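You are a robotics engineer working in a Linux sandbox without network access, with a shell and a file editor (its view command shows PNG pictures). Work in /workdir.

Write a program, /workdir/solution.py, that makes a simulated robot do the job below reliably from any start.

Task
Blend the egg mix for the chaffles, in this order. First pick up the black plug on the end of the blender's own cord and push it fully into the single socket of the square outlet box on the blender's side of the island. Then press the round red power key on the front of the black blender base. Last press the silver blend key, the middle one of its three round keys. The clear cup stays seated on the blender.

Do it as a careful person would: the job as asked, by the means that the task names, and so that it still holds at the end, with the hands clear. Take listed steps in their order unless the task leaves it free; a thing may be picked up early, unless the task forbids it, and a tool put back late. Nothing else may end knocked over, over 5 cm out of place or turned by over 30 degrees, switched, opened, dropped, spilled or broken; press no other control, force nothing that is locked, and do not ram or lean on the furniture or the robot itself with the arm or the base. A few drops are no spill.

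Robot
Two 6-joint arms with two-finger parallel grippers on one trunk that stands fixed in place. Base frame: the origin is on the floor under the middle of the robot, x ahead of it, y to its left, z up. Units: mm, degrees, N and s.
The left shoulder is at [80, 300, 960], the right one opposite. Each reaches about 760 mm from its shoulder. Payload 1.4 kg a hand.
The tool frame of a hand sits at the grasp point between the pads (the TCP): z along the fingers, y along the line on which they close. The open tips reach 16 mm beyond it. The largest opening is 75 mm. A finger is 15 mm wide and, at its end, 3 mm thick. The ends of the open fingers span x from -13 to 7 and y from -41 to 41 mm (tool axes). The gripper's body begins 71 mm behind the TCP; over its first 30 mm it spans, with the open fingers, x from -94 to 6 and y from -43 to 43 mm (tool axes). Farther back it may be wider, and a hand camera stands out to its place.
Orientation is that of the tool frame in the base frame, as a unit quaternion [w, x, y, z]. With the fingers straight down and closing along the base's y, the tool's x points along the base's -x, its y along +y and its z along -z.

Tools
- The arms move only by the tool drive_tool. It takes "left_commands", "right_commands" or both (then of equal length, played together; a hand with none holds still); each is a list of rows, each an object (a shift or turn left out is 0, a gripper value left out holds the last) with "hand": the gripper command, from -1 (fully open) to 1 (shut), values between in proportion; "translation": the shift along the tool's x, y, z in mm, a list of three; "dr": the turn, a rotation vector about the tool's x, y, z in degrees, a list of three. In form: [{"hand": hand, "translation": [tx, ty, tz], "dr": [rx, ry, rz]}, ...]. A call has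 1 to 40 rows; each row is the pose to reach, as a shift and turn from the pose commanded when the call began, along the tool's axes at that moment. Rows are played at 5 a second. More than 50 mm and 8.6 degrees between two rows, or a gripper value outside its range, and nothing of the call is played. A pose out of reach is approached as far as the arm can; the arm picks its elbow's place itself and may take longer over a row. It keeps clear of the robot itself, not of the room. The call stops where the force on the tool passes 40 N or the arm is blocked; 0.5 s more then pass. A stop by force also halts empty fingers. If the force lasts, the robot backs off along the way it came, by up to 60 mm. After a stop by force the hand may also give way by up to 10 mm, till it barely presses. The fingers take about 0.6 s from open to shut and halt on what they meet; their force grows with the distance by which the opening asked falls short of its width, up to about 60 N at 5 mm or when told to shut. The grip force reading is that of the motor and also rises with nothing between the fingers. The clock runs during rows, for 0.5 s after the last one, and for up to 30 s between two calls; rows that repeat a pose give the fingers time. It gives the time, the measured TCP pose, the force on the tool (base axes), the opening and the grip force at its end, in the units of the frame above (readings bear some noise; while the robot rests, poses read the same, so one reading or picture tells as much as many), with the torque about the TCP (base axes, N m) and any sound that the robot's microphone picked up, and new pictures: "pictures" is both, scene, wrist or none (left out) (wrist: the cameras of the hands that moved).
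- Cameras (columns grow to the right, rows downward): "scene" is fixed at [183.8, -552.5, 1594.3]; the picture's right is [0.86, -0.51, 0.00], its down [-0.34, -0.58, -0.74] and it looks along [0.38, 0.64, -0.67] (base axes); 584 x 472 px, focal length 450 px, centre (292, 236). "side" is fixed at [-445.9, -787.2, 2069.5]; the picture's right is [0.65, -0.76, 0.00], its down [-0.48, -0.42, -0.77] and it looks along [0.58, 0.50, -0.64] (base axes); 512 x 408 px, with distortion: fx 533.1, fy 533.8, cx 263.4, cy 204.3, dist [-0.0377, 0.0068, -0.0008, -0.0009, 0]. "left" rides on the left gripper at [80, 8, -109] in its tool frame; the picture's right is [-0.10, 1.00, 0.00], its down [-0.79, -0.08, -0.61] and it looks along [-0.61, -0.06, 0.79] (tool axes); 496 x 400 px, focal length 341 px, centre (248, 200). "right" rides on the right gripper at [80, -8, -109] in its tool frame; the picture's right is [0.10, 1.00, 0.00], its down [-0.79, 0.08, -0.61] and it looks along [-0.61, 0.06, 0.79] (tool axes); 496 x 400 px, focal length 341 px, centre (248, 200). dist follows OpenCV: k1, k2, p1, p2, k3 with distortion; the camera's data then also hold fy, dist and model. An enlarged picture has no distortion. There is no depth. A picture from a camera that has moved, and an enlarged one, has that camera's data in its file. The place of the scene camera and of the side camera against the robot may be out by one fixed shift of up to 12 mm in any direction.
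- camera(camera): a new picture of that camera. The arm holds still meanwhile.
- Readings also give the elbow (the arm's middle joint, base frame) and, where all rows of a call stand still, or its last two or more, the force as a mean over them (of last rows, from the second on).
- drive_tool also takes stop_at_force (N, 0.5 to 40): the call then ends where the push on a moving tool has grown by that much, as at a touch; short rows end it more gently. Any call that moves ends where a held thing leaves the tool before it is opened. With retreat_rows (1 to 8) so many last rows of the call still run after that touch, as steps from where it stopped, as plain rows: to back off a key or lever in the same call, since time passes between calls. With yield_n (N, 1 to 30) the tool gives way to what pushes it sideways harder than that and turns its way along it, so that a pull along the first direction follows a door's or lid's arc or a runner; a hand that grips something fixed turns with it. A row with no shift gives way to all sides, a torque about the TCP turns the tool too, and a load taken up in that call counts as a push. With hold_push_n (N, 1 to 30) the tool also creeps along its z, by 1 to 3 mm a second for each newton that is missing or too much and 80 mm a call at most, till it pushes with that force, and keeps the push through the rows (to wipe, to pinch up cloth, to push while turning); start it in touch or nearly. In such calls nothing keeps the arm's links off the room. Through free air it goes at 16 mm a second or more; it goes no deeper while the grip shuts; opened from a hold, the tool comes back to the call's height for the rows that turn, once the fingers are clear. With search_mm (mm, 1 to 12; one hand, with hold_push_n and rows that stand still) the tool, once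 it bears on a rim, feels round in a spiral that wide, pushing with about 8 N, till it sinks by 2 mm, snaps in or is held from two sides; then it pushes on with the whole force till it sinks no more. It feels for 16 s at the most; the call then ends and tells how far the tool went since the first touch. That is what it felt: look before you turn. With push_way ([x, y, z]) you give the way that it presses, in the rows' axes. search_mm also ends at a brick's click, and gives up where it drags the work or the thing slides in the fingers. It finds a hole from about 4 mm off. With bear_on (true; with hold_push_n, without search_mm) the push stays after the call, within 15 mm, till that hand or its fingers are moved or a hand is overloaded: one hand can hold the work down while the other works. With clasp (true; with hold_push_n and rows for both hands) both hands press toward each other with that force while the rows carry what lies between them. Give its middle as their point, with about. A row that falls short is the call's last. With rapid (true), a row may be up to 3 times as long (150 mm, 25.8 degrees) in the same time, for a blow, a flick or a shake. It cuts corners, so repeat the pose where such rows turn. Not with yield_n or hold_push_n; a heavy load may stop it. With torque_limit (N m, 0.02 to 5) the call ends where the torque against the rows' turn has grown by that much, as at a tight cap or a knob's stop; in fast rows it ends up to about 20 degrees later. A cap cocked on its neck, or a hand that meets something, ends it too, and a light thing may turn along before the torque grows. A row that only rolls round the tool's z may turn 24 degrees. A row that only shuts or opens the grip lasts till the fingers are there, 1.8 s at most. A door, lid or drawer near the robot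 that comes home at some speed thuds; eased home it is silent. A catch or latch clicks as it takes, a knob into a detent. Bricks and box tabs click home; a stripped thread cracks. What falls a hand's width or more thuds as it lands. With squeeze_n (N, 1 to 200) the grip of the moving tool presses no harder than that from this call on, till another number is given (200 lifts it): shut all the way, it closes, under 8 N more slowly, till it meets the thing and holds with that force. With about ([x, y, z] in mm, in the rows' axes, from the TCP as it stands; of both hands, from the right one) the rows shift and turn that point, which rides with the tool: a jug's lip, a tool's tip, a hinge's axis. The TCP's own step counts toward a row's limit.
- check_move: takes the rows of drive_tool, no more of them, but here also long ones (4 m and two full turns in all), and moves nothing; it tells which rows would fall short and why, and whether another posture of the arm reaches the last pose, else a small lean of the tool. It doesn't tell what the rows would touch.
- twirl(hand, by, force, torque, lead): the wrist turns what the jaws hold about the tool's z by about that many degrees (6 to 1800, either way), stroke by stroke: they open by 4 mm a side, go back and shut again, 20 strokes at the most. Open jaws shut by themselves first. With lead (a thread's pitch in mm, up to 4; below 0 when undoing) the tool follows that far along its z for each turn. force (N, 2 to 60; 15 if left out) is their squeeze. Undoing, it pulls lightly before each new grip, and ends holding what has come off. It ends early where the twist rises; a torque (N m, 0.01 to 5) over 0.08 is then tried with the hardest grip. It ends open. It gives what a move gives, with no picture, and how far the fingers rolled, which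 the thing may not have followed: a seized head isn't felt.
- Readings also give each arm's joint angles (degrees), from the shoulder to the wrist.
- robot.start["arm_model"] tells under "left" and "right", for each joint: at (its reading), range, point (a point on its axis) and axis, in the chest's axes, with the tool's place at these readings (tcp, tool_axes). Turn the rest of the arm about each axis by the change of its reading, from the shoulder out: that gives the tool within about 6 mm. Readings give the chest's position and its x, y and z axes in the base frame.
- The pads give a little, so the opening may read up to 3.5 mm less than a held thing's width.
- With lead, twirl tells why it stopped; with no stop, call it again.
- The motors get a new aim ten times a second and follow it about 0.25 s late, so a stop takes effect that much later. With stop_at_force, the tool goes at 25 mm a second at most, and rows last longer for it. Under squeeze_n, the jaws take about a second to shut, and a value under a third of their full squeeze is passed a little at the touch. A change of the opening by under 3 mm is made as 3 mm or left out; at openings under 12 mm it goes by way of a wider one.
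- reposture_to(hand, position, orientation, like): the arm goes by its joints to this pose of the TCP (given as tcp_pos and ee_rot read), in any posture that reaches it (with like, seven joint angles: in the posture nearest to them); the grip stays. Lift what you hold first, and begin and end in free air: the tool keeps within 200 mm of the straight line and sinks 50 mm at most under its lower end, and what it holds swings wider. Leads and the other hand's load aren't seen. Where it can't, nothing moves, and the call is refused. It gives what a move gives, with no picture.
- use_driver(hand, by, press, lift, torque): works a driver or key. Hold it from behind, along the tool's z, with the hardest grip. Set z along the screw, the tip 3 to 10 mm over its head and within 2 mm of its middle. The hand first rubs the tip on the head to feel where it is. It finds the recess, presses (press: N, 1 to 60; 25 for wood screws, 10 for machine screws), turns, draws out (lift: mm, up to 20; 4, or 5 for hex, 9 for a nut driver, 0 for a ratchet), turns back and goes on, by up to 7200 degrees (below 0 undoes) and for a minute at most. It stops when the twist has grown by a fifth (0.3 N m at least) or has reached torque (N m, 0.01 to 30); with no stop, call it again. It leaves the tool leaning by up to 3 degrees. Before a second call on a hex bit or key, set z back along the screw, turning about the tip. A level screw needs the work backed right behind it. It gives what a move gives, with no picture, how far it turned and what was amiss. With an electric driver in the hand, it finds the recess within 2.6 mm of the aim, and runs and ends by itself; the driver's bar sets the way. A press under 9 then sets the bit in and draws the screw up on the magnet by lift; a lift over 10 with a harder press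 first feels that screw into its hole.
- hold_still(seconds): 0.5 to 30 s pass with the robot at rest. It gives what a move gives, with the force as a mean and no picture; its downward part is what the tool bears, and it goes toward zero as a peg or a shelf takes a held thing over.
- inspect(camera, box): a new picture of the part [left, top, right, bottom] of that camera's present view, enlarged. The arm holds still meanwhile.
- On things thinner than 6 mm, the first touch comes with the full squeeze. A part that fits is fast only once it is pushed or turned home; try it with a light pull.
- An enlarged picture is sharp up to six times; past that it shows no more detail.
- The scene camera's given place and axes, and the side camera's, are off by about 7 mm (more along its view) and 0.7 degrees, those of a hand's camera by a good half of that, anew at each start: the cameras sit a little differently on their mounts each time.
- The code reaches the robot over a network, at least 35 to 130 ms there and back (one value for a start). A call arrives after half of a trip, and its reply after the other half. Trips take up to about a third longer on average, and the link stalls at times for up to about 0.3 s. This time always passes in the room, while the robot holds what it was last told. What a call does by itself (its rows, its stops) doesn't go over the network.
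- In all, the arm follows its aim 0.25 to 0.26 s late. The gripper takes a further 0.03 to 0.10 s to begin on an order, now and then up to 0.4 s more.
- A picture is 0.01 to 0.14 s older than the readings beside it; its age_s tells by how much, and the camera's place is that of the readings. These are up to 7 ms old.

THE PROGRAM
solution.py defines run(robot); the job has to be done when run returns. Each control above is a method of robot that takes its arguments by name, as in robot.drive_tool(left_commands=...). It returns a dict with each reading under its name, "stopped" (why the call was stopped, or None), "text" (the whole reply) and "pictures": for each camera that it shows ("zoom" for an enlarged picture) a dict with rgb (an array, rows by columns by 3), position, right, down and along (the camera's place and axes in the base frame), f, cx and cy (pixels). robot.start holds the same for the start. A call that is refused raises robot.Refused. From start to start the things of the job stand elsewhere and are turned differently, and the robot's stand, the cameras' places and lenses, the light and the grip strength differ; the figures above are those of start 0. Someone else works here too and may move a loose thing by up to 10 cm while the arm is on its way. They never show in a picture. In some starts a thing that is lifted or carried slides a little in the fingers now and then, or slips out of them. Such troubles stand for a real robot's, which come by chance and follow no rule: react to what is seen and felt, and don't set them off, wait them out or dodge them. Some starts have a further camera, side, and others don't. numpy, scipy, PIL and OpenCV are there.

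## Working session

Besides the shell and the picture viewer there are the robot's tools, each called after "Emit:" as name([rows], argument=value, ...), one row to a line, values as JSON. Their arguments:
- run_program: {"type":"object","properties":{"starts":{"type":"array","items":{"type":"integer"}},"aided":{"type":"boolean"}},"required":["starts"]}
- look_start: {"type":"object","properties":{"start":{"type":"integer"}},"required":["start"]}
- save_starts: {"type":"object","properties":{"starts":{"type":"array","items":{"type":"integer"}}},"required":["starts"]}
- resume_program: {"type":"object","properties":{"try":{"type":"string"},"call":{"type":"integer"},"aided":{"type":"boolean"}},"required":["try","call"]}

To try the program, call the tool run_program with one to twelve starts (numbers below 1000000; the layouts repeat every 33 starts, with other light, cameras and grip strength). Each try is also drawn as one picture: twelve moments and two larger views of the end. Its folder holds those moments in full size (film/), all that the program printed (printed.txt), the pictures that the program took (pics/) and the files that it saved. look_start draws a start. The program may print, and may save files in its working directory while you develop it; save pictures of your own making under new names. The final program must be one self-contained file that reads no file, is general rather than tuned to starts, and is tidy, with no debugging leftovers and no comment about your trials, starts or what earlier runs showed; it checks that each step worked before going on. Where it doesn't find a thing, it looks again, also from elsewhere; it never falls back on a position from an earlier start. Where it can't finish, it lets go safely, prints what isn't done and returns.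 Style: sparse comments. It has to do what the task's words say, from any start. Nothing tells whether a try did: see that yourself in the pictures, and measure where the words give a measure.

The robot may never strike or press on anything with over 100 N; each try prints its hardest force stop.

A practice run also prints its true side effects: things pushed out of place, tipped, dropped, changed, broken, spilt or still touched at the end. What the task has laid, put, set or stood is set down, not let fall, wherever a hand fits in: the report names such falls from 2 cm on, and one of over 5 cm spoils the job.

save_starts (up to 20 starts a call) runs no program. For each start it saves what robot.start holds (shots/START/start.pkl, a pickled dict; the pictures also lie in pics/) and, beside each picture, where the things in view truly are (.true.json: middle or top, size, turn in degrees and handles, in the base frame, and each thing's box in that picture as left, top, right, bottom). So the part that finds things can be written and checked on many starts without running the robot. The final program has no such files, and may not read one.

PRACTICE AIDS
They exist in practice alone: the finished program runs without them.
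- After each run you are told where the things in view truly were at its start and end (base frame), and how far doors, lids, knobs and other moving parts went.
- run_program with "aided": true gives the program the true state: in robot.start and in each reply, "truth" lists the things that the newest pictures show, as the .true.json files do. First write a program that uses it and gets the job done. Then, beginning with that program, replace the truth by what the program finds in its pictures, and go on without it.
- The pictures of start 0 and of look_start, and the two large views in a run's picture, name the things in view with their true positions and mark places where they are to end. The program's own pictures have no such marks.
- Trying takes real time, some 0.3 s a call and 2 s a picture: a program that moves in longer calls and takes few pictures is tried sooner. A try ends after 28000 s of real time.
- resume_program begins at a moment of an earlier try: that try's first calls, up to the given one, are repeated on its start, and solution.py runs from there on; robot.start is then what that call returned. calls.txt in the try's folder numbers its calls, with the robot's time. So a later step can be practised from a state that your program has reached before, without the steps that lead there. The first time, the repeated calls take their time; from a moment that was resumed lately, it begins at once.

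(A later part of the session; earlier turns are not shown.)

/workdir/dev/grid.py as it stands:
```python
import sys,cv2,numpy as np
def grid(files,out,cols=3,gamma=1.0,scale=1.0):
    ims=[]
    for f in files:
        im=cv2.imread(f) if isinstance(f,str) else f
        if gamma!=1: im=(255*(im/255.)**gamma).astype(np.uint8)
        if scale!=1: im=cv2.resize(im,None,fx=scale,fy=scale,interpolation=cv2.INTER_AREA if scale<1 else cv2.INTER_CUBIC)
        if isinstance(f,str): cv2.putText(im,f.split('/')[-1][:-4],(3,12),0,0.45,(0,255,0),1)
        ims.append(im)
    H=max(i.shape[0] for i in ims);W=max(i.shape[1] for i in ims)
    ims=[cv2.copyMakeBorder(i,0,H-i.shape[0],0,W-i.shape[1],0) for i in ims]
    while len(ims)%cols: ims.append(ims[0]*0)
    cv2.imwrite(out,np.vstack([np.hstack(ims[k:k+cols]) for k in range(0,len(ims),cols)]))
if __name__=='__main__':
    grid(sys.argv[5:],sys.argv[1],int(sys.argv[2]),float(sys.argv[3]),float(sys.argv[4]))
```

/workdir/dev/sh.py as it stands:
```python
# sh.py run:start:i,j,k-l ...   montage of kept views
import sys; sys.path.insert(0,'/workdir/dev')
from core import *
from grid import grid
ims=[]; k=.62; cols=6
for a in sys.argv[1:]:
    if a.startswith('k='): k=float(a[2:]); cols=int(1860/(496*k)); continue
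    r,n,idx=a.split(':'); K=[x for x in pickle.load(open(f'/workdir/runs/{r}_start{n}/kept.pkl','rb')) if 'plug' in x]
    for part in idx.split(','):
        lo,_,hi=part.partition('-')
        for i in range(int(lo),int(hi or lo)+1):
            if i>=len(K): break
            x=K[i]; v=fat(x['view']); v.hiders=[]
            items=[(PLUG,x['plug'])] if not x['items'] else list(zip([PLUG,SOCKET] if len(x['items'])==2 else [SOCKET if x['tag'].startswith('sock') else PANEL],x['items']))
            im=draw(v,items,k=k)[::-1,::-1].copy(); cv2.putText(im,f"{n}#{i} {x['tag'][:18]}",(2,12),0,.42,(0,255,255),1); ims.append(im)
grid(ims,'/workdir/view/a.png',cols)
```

```bash
cd /workdir; grep -E "see right|miss" runs/026_start0/dbg.txt | sed -n 18,48p | cut -c1-150; grep -E "#.*see right" runs/026_start18/dbg.txt | cut -c1-130 | head -24
```

```text
   miss [-0.1 -0.3 37.7]
   miss [ 0.3 -0.3 15.6]
   miss [0.5 0.  1.6]
102s #22 see right 0.50 0.50 off [-22.9 -12.9   7.3   3.1   0.7  -0.8] at [ 495.3  -64.5 1026. ] yaw 169 tilt 96 | true [ 544.  -33. 1029.] -20.0 93 E
102s #23 see right 0.46 0.46 off [-15.5  -8.2   1.5  -2.4   4.1  -1.9] at [ 477.   -74.1 1025.1] yaw -172 tilt 107 | true [ 544.  -33. 1029.] -20.0 93
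122s #25 see right 0.61 0.41 off [18.3  9.9  0.   1.1 -1.3 -0.8] at [ 560.3  -32.2 1036.5] yaw 136 tilt 89 | true [ 546.  -31. 1028.] -17.0 94 ERR [14
   miss [-11.7   7.7  78.6]
125s #26 see right 0.60 0.19 off [  9.9   4.2   5.2   2.7 -10.7  -1.5] at [ 554.3  -28.  1046.3] yaw 55 tilt 76 | true [ 546.  -31. 1028.] -17.0 94 ER
   miss [ 8.9  3.4 37.7]
128s #27 see right 0.70 0.50 off [ 7.5  6.9  1.4  4.2 -6.1 -6.3] at [ 552.3  -17.4 1048.4] yaw 43 tilt 67 | true [ 546.  -31. 1028.] -17.0 94 ERR [ 6.
   miss [11.5 -6.5 19.8]
131s #28 see right 0.85 0.54 off [-8.7 -5.1 -1.4 -6.4 13.2  4.1] at [ 532.5  -19.  1046.9] yaw 116 tilt 87 | true [ 546.  -31. 1028.] -17.0 94 ERR [-1
   miss [ 12.1   9.4 -10.8]
135s #29 see right 0.87 0.63 off [ 0.7  0.5 -0.  -0.5 -0.9 -0.2] at [ 537.5  -18.6 1045.5] yaw 130 tilt 88 | true [ 546.  -31. 1028.] -17.0 94 ERR [-8
   miss [-3.6 -7.4  1.5]
138s #30 see right 0.85 0.60 off [ 0.2  0.  -0.1 -0.1  0.5  0.4] at [ 538.3  -18.  1043.8] yaw 129 tilt 88 | true [ 546.  -31. 1028.] -17.0 94 ERR [-7
   miss [-0.8 -6.9  0.8]
158s #32 see right 0.87 0.60 off [ 2.   1.6 -0.2 -0.4  1.1  1. ] at [ 527.4   -9.8 1048. ] yaw 140 tilt 86 | true [ 536.  -25. 1032.] -20.0 89 ERR [-8
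   miss [18.2 12.3 76.1]
160s #33 see right 0.88 0.64 off [ 0.7  0.7 -0.1 -0.2  2.8 -0.1] at [ 526.5  -10.1 1049.7] yaw 137 tilt 85 | true [ 536.  -25. 1032.] -20.0 89 ERR [-9
   miss [ 3.  -3.3 35.3]
162s #34 see right 0.90 0.65 off [ 0.4  0.3 -0.1  0.1  2.7 -0.1] at [ 526.7  -10.  1049.2] yaw 137 tilt 85 | true [ 536.  -25. 1032.] -20.0 89 ERR [-9
   miss [-0.4 -4.  13.9]
164s #35 see right 0.88 0.62 off [ 0.2  0.4  0.  -0.3  3.1 -1.3] at [ 526.5   -9.9 1048.2] yaw 137 tilt 85 | true [ 535.  -25. 1032.] -20.0 89 ERR [-8
   miss [ 1.2 -2.6 -0.7]
170s #36 see right 0.90 0.66 off [-0.1  0.5  0.9 -0.5 -0.8  0.5] at [ 527.9   -9.8 1049.5] yaw 137 tilt 85 | true [ 536.  -25. 1033.] -18.0 89 ERR [-8
174s #37 see right 0.92 0.76 off [ 1.4  0.3  1.7 -1.3 -0.   1.7] at [ 521.2    7.2 1037.8] yaw -53 tilt 115 | true [ 524.   -5. 1023.] 123.0 118 ERR [
   miss [-17.7   5.9  95.1]
   miss [ 3.3 -3.6 34.8]
   miss [ 1.9 -0.4 15.7]
   miss [0.1 0.1 1.5]
54s #10 see right 0.54 0.43 off [-2.8 15.3  4.7 -5.2 -2.3 13.5] at [ 595.7   49.  1076.7] yaw 0 tilt 81 | true [ 581.   -6. 1047.]
59s #11 see right 0.51 0.34 off [-0.5  0.6 -0.1  7.2  6.4 -6.8] at [ 595.1   70.  1107.3] yaw -15 tilt 66 | true [ 593.   12. 1049
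59s #12 see right 0.48 0.24 off [-0.1  1.2 -3.2  8.1  8.2  3.4] at [ 593.8   12.  1073.8] yaw -0 tilt 60 | true [ 593.   12. 1049.
78s #14 see right 0.53 0.47 off [ 3.9 12.6  5.5 -0.4 -5.5  6.3] at [ 597.7    3.4 1056.5] yaw -25 tilt 89 | true [ 575.   12. 1042
80s #15 see right 0.37 0.27 off [  5.6  18.1   1.3  -0.9  -0.8 -14.2] at [ 603.8   13.  1051.9] yaw -50 tilt 87 | true [ 575.   12
80s #16 see right 0.55 0.32 off [ 2.1  5.2  1.4  2.3  3.8 -0.7] at [ 603.7   54.1 1055.1] yaw -24 tilt 99 | true [ 575.   12. 1041
86s #17 see right 0.57 0.28 off [-5.1 -7.7  3.1 -4.8 -8.6  0.5] at [ 605.9   41.6 1054.2] yaw -38 tilt 91 | true [ 586.   25. 1042
90s #18 see right 0.57 0.33 off [ 3.6  5.4 -0.7  6.4 -2.4  1.4] at [ 610.4   44.5 1053. ] yaw -43 tilt 67 | true [ 594.   36. 1039
95s #19 see right 0.72 0.23 off [-4.2 -4.  -6.4 -7.3  3.1  6.7] at [ 605.1   37.5 1033.6] yaw -34 tilt 82 | true [ 595.   37. 1037
100s #20 see right 0.49 0.26 off [ 6.   8.5  9.  -0.5  7.3 -2.5] at [ 616.4   57.4 1049.6] yaw -37 tilt 84 | true [ 587.   25. 100
100s #21 see right 0.65 0.44 off [ 1.2  1.7  1.4  4.1 -0.2 -1.1] at [ 628.    50.5 1042.9] yaw -43 tilt 60 | true [ 587.   25. 100
122s #23 see right 0.46 0.04 off [-2.2  0.8 -1.9  1.9 10.9 -3.5] at [ 572.    55.6 1039. ] yaw -40 tilt 108 | true [ 543.   49. 10
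122s #24 see right 0.50 0.43 off [-15.9 -24.9   2.2   1.3  -4.    5.5] at [595.2  41.8 996.6] yaw -32 tilt 114 | true [ 543.   49.
138s #26 see right 0.45 0.13 off [-3.9 -3.4 -2.5  3.5  6.8 -6.4] at [ 568.5   52.8 1039.8] yaw -39 tilt 108 | true [ 539.   49. 10
138s #27 see right 0.82 0.36 off [  4.9   4.9   5.  -20.2  -4.4  12.4] at [ 554.8   42.5 1039.5] yaw -46 tilt 128 | true [ 539.   
143s #28 see right 0.88 0.48 off [-0.2 -0.2  0.1 -0.6 -0.2  1. ] at [ 548.4   41.1 1039.2] yaw -46 tilt 128 | true [ 539.   49. 10
146s #29 see right 0.88 0.55 off [-0.1 -0.1 -0.1  0.5  0.4 -0.8] at [ 548.2   41.6 1039.3] yaw -46 tilt 128 | true [ 539.   49. 10
149s #30 see right 0.89 0.65 off [-0.2 -0.2 -0.   0.5  0.7 -1. ] at [ 548.1   42.  1039.3] yaw -46 tilt 128 | true [ 539.   49. 10
155s #31 see right 0.91 0.50 off [-0.3  0.4  0.4  0.1  0.1 -0.4] at [ 547.9   42.3 1039.5] yaw -46 tilt 128 | true [ 539.   49. 10
157s #32 see right 0.93 0.76 off [ 1.2  1.4  1.  -0.4 -0.5  0.3] at [ 553.9   44.5 1042.6] yaw -45 tilt 108 | true [ 538.   55. 10
193s #39 see right 0.91 0.80 off [  5.8   0.1   3.7   9.   -4.2 -18.9] at [ 560.3   41.6 1051.4] yaw -44 tilt 97 | true [ 542.   5
223s #46 see right 0.89 0.66 off [-0.1 -0.  -0.4  1.   0.3 -0.2] at [ 590.8   -1.4 1031.3] yaw -39 tilt 99 | true [ 579.    8. 103
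```

```bash
cd /workdir/dev; python sh.py k=.62 026:0:22-29,32 026:18:10-19,23,24,26,27,28
```

```text
(no output)
```

View /workdir/view/a.png

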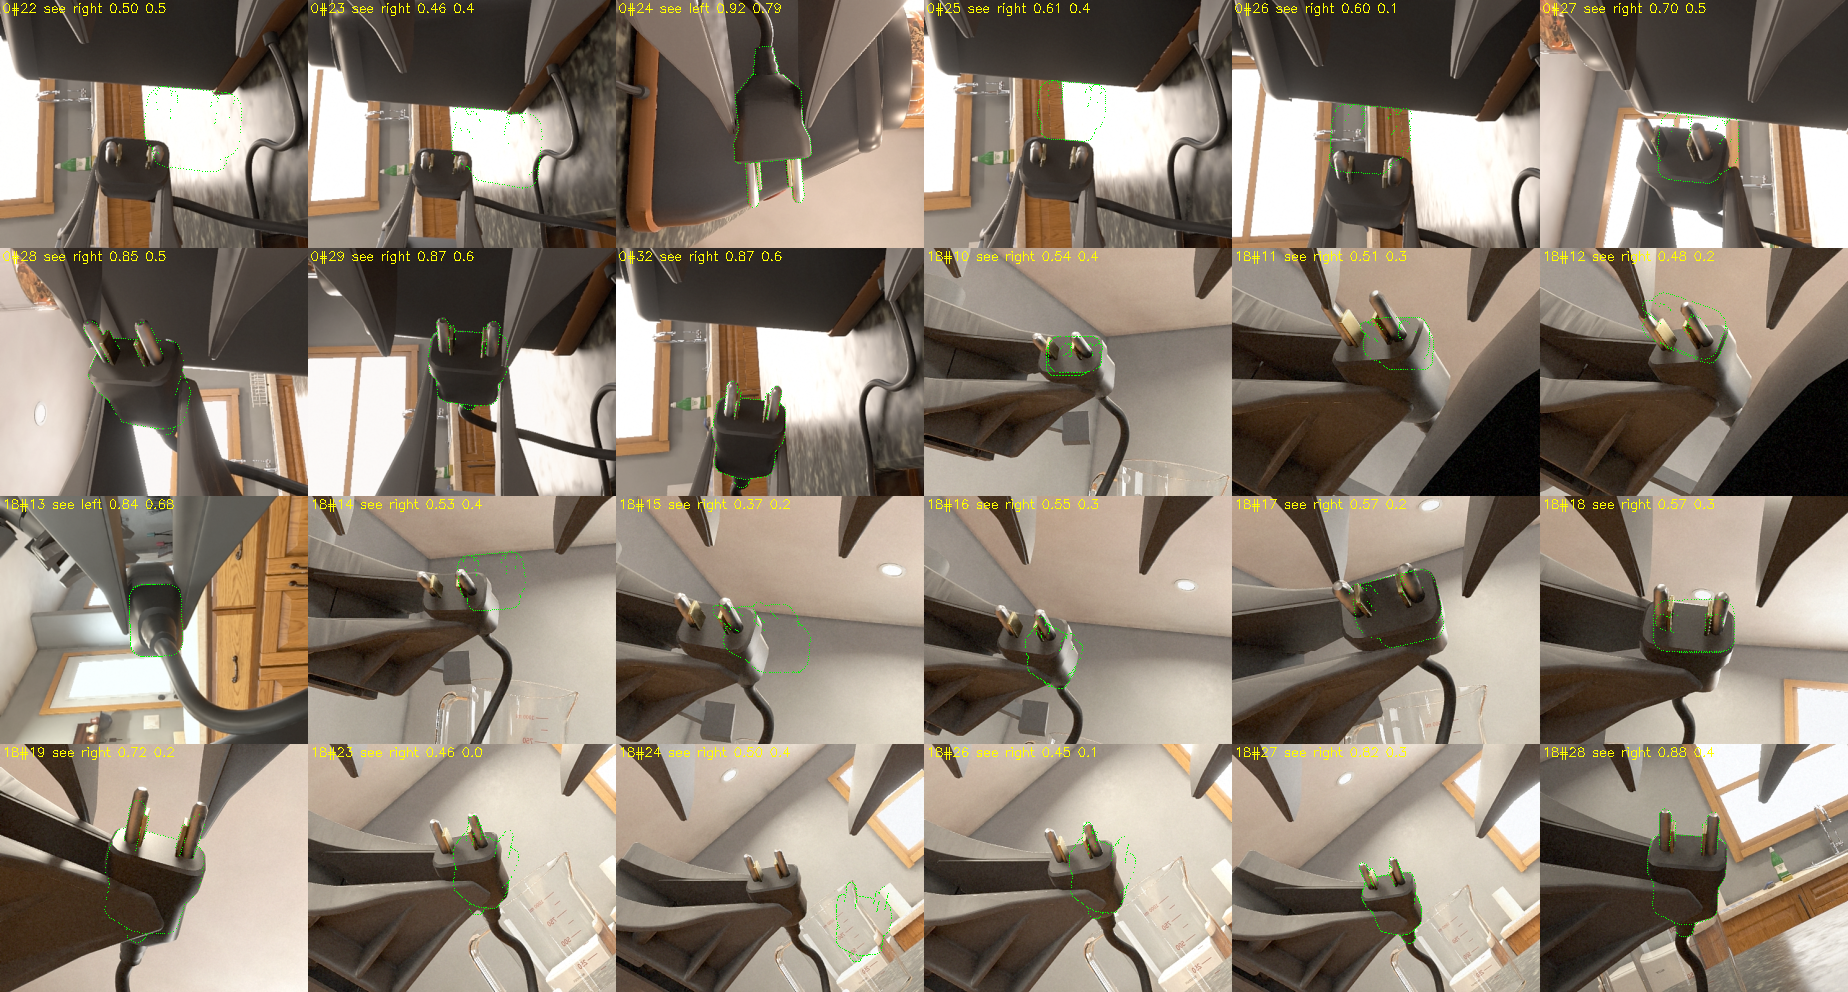

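```bash
cd /workdir; grep -E "see left|miss|shut|SHORT|MISSED|guess" runs/026_start13/dbg.txt | head -36 | sed 's/ERR.*//' | cut -c1-140; tail -n +1 runs/026_start20/dbg.txt | grep -A14 entered | cut -c1-170; cd dev; python sh.py k=.62 026:13:2-6,9-15 026:20:36-41
```

```text
14s #0 guess 0.75 0.82 1.38 x9 at [664.6  75.5 952. ] yaw 148 tilt 3 | true [669.  80. 947.] -31.0 1
14s #1 guess 0.75 0.79 1.38 x9 at [675.1  83.9 948.1] yaw 148 tilt 2 | true [669.  80. 947.] -31.0 1
27s #2 see left 0.44 0.38 off [-7.7  6.7 25.8  0.1 -3.5 -1.8] at [656.1  82.3 977.7] yaw 146 tilt 6 | true [669.  80. 947.] -31.0 1 
27s #3 see left 0.55 0.49 off [ 19.1 -49.   19.2 -10.6  -2.4 -17.9] at [683.7  29.4 970.8] yaw 131 tilt 13 | true [669.  80. 947.] -31.0 1 
   miss [-12.8  -1.8 111.3]
30s #4 see left 0.59 0.59 off [-14.8  14.2   4.7   0.3  -0.8   5.8] at [668.4  43.4 963.5] yaw 137 tilt 13 | true [669.  80. 947.] -31.0 1 
   miss [ -2.2 -11.9  22. ]
34s #5 see left 0.59 0.59 off [-5.4 19.5  7.9 -2.  -1.8  7.3] at [662.1  63.2 959.2] yaw 144 tilt 15 | true [669.  80. 947.] -31.0 1 
   miss [-1.2  3.3 -9.7]
37s #6 see left 0.65 0.63 off [ 4.9 -1.8 -2.5  0.9 -2.3 -5.9] at [666.8  61.4 956.7] yaw 138 tilt 16 | true [669.  80. 947.] -31.0 1 
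   miss [-0.1  5.   5.2]
42s #7 see left 0.63 0.57 off [-7.9 14.   4.3 -0.3 -1.1 -0.5] at [658.7  75.5 960.9] yaw 137 tilt 17 | true [669.  80. 947.] -31.0 1 
   miss [ -3.2   1.  -18.2]
46s #8 see left 0.76 0.64 off [ -2.   10.9   0.9   4.7   0.8 -19.9] at [658.  86. 962.] yaw 117 tilt 12 | true [669.  80. 947.] -31.0 1 
   miss [ 4.4  7.8 -5.3]
48s  shut 0.0  | true [669.  80. 947.] -31.0 1
MISSED the fingers did not close squarely on the plug
57s #9 guess 0.75 0.81 0.96 x12 at [650.6  77.7 932.9] yaw 148 tilt 3 | true [669.  80. 947.] -31.0 1
57s #10 guess 0.75 0.40 0.96 x12 at [641.7  79.  922. ] yaw 145 tilt 11 | true [669.  80. 947.] -31.0 1
57s  guess 0.59 0.50 0.85 x9 at [630.1 204.5 957.2] yaw -163 tilt 80 | true [669.  80. 947.] -31.0 1
57s  guess 0.59 0.64 0.85 x9 at [618.  195.2 961.6] yaw -168 tilt 72 | true [669.  80. 947.] -31.0 1
57s #11 guess 0.55 0.60 0.90 x4 at [771.9 100.1 945.3] yaw -72 tilt 83 | true [669.  80. 947.] -31.0 1
57s #12 guess 0.55 0.44 0.90 x4 at [773.5 106.4 941. ] yaw -65 tilt 78 | true [669.  80. 947.] -31.0 1
71s #13 guess 0.75 0.33 0.92 x6 at [681.2  80.2 941.8] yaw 143 tilt 9 | true [669.  80. 947.] -31.0 1
71s #14 guess 0.75 0.79 0.92 x6 at [677.7  83.  946.7] yaw 147 tilt 3 | true [669.  80. 947.] -31.0 1
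71s  guess 0.58 0.58 0.74 x-6 at [576.6 139.7 945.7] yaw 93 tilt 68 | true [669.  80. 947.] -31.0 1
71s  guess 0.58 0.34 0.74 x-6 at [594.5 153.3 949.3] yaw 84 tilt 65 | true [669.  80. 947.] -31.0 1
71s  guess 0.58 0.60 0.64 x-12 at [547.7  67.7 910. ] yaw 92 tilt 74 | true [669.  80. 947.] -31.0 1
71s  guess 0.58 0.12 0.64 x-12 at [552.2  91.6 901.4] yaw 95 tilt 77 | true [669.  80. 947.] -31.0 1
88s #15 guess 0.87 0.37 0.99 x4 at [670.2  77.6 966.4] yaw 136 tilt 3 | true [669.  80. 947.] -31.0 1
88s #16 guess 0.87 0.81 0.99 x4 at [678.7  77.  948.3] yaw 145 tilt 1 | true [669.  80. 947.] -31.0 1
88s  guess 0.65 0.36 0.68 x-7 at [603.9  44.  973.5] yaw 64 tilt 37 | true [669.  80. 947.] -31.0 1
88s  guess 0.65 0.64 0.68 x-7 at [591.6  53.9 971.2] yaw 56 tilt 33 | true [669.  80. 947.] -31.0 1
88s  guess 0.65 0.60 0.45 x-11 at [559.9 122.1 922.8] yaw 174 tilt 68 | true [669.  80. 947.] -31.0 1
88s  guess 0.65 -0.15 0.45 x-11 at [561.9 124.9 922.2] yaw 168 tilt 72 | true [669.  80. 947.] -31.0 1
105s #17 guess 0.78 0.31 0.91 x9 at [676.2  82.4 962.1] yaw 150 tilt 7 | true [669.  80. 947.] -31.0 1
154s  entered rel [ 1.   0.7 10.8] yaw -0.9 lean [-1.2  0.8] | true [ 0.   0.  11.5] 134.0 1
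STOP left stopped in row 15 (left hand): the arm was blocked; the commanded pose is now the measured one
158s #42 sock left 0.74 [-5.9 18.5  1.5 -0.2  0.4 -0.3] 
158s #43 sock right 0.80 [ 0.8 -1.3  0.5  0.1 -0.  -0.1] 
158s #44 both out 0.37 rel [-0.3 -0.6  3.5] yaw 0.8 lean [-0.4  1.5] | true [0.  0.  4.5] 135.0 1
158s #45 both out 0.37 rel [-0.3 -0.6  3.5] yaw 0.8 lean [-0.4  1.5] | true [0.  0.  4.5] 135.0 1
pushed 28  nan
SHORT left [ 6.3  4.5 27.3 -0.3 -4.8  0.3] [-10.2  38.5  68.   32.9  44.4 -40.8] [-45.  61.   5.] [37. 37.] {'stops so far': 1}
SHORT left [ 7.5  5.8 30.6 -0.  -5.4  0.5] [-10.4  37.9  68.1  32.9  44.1 -40.8] [-44.  62.   6.] [37. 37.] {'stops so far': 1}
170s #46 sock left 0.69 [-7.2  5.4  1.   0.7 -0.6 -2.9] 
170s #47 sock right 0.91 [ 0.1 -0.1  0.  -0.1 -0.  -0. ] 
170s #48 both out 0.53 rel [-0.1  0.3  4. ] yaw -0.6 lean [-3.3 -0.4] | true [-0.7  0.7  4.5] 135.0 2
170s #49 both out 0.53 rel [-0.1  0.3  4. ] yaw -0.6 lean [-3.3 -0.4] | true [-0.7  0.7  4.5] 135.0 2
pushed 31  3.99
SHORT left [ -4.9  -9.2 -21.3  -1.1   3.5  -1.2] [-11.7  37.7  66.2  36.3  42.5 -45.9] [-51.  57.   0.] [36. 36.] {'stops so far': 1}
```

View /workdir/view/a.png

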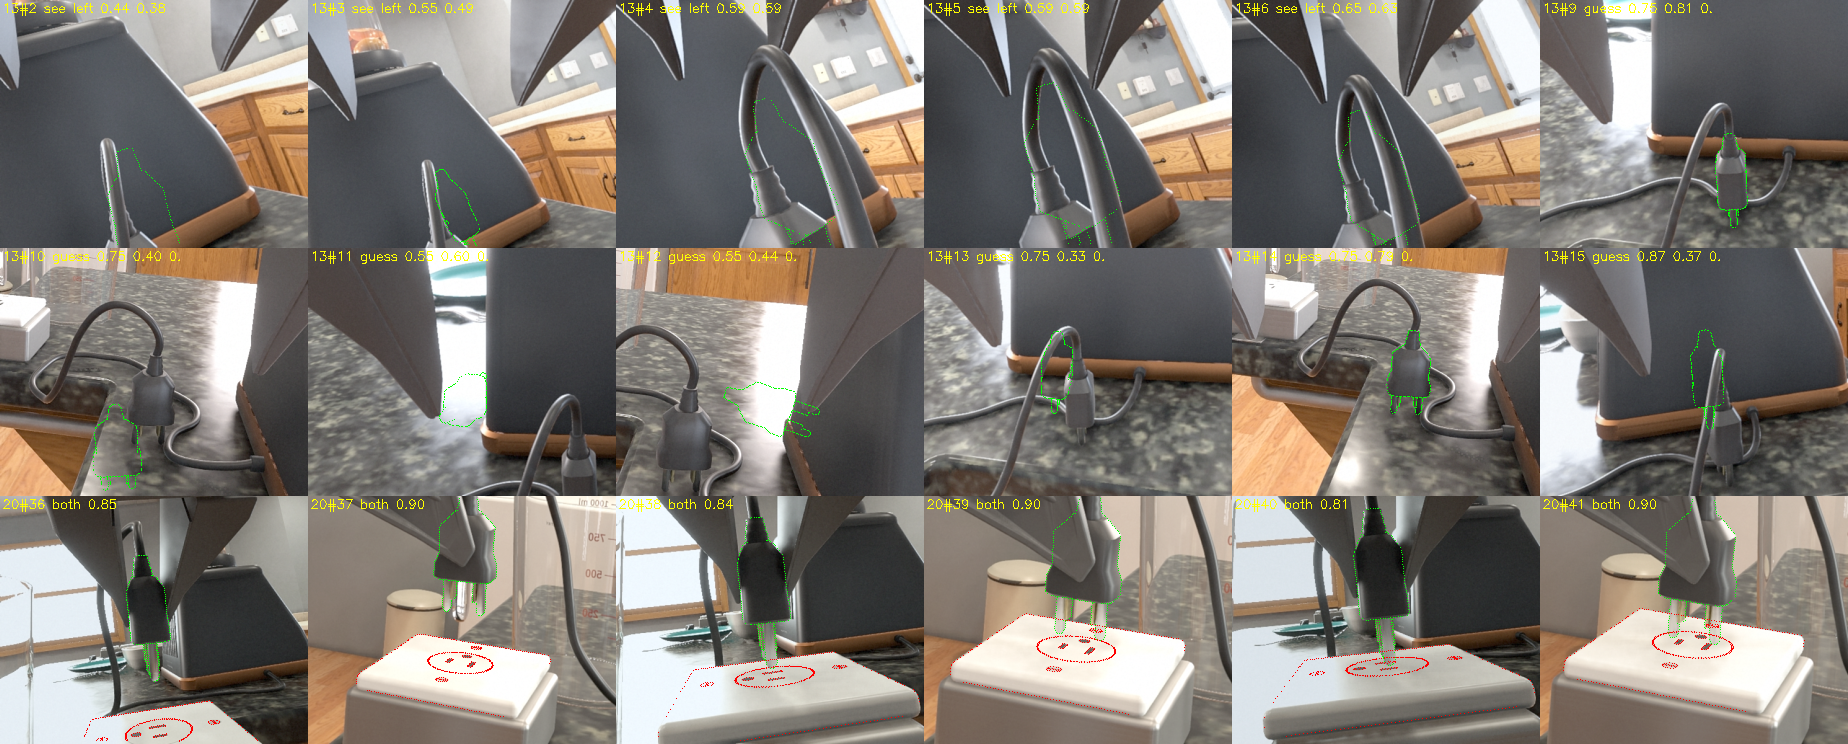

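```bash
cd /workdir; grep -B8 entered runs/026_start20/dbg.txt | cut -c1-150; grep -h -A3 entered runs/02[56]_*/dbg.txt | grep -E "sock left" | cut -c1-80; cd dev; python sh.py k=.75 026:20:42-49
```

```text
141s #34 both 0.79 rel [  4.8 -10.3  39.6] yaw 3.0 lean [1.9 0.2] | true [ 5.7 -9.9 39.5] 138.0 2
141s #35 both 0.86 rel [  4.8 -10.3  39.6] yaw 3.0 lean [1.9 0.2] | true [ 5.7 -9.9 39.5] 138.0 2
145s #36 both 0.85 rel [-0.4 -1.7 46.5] yaw 1.1 lean [-1.1 -1.7] | true [-0.7 -2.1 46.5] 135.0 2
145s #37 both 0.90 rel [-0.4 -1.7 46.5] yaw 1.1 lean [-1.1 -1.7] | true [-0.7 -2.1 46.5] 135.0 2
148s #38 both 0.84 rel [ 0.7  1.3 24.2] yaw -0.1 lean [ 0.4 -0.7] | true [ 1.4  1.4 24.5] 134.0 1
148s #39 both 0.90 rel [ 0.7  1.3 24.2] yaw -0.1 lean [ 0.4 -0.7] | true [ 1.4  1.4 24.5] 134.0 1
150s #40 both 0.81 rel [ 0.3 -0.3 21. ] yaw -0.7 lean [-0.2  0.6] | true [ 0.7 -0.7 21.5] 134.0 0
150s #41 both 0.90 rel [ 0.3 -0.3 21. ] yaw -0.7 lean [-0.2  0.6] | true [ 0.7 -0.7 21.5] 134.0 0
154s  entered rel [ 1.   0.7 10.8] yaw -0.9 lean [-1.2  0.8] | true [ 0.   0.  11.5] 134.0 1
175s #37 sock left 0.58 [-3.8  3.6  2.   2.5 -0.9 -2.4] 
125s #29 sock left 0.65 [-10.   19.7   1.7   0.2   0.9  -2.5] 
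133s #30 sock left 0.72 [-0.4  0.9  0.5  0.1  0.1 -0.9] 
204s #40 sock left 0.72 [ 0.6 -1.1 -0.6 -0.   0.1  0.3] 
84s #27 sock left 0.77 [-1.1  3.5  0.8  0.6 -0.1  0.7] 
217s #51 sock left 0.65 [-8.6 18.3  2.3 -0.4  0.7 -1.2] 
326s #73 sock left 0.65 [-6.8 16.2  1.4 -0.3  0.7 -1.7] 
126s #26 sock left 0.67 [-1.8 -0.4 -0.3 -0.5 -0.3  1.6] 
284s #62 sock left 0.76 [ 0.3 -1.2  0.3  0.1 -0.   0.1] 
299s #70 sock left 0.67 [-5.3 14.8  0.6 -0.3  0.4 -1.5] 
275s #63 sock left 0.83 [-0.4  0.4  0.3  0.2  0.   0. ] 
148s #31 sock left 0.54 [ 6.3  1.6 -1.9 -1.4 -1.3 -0.2] 
158s #42 sock left 0.74 [-5.9 18.5  1.5 -0.2  0.4 -0.3] 
```

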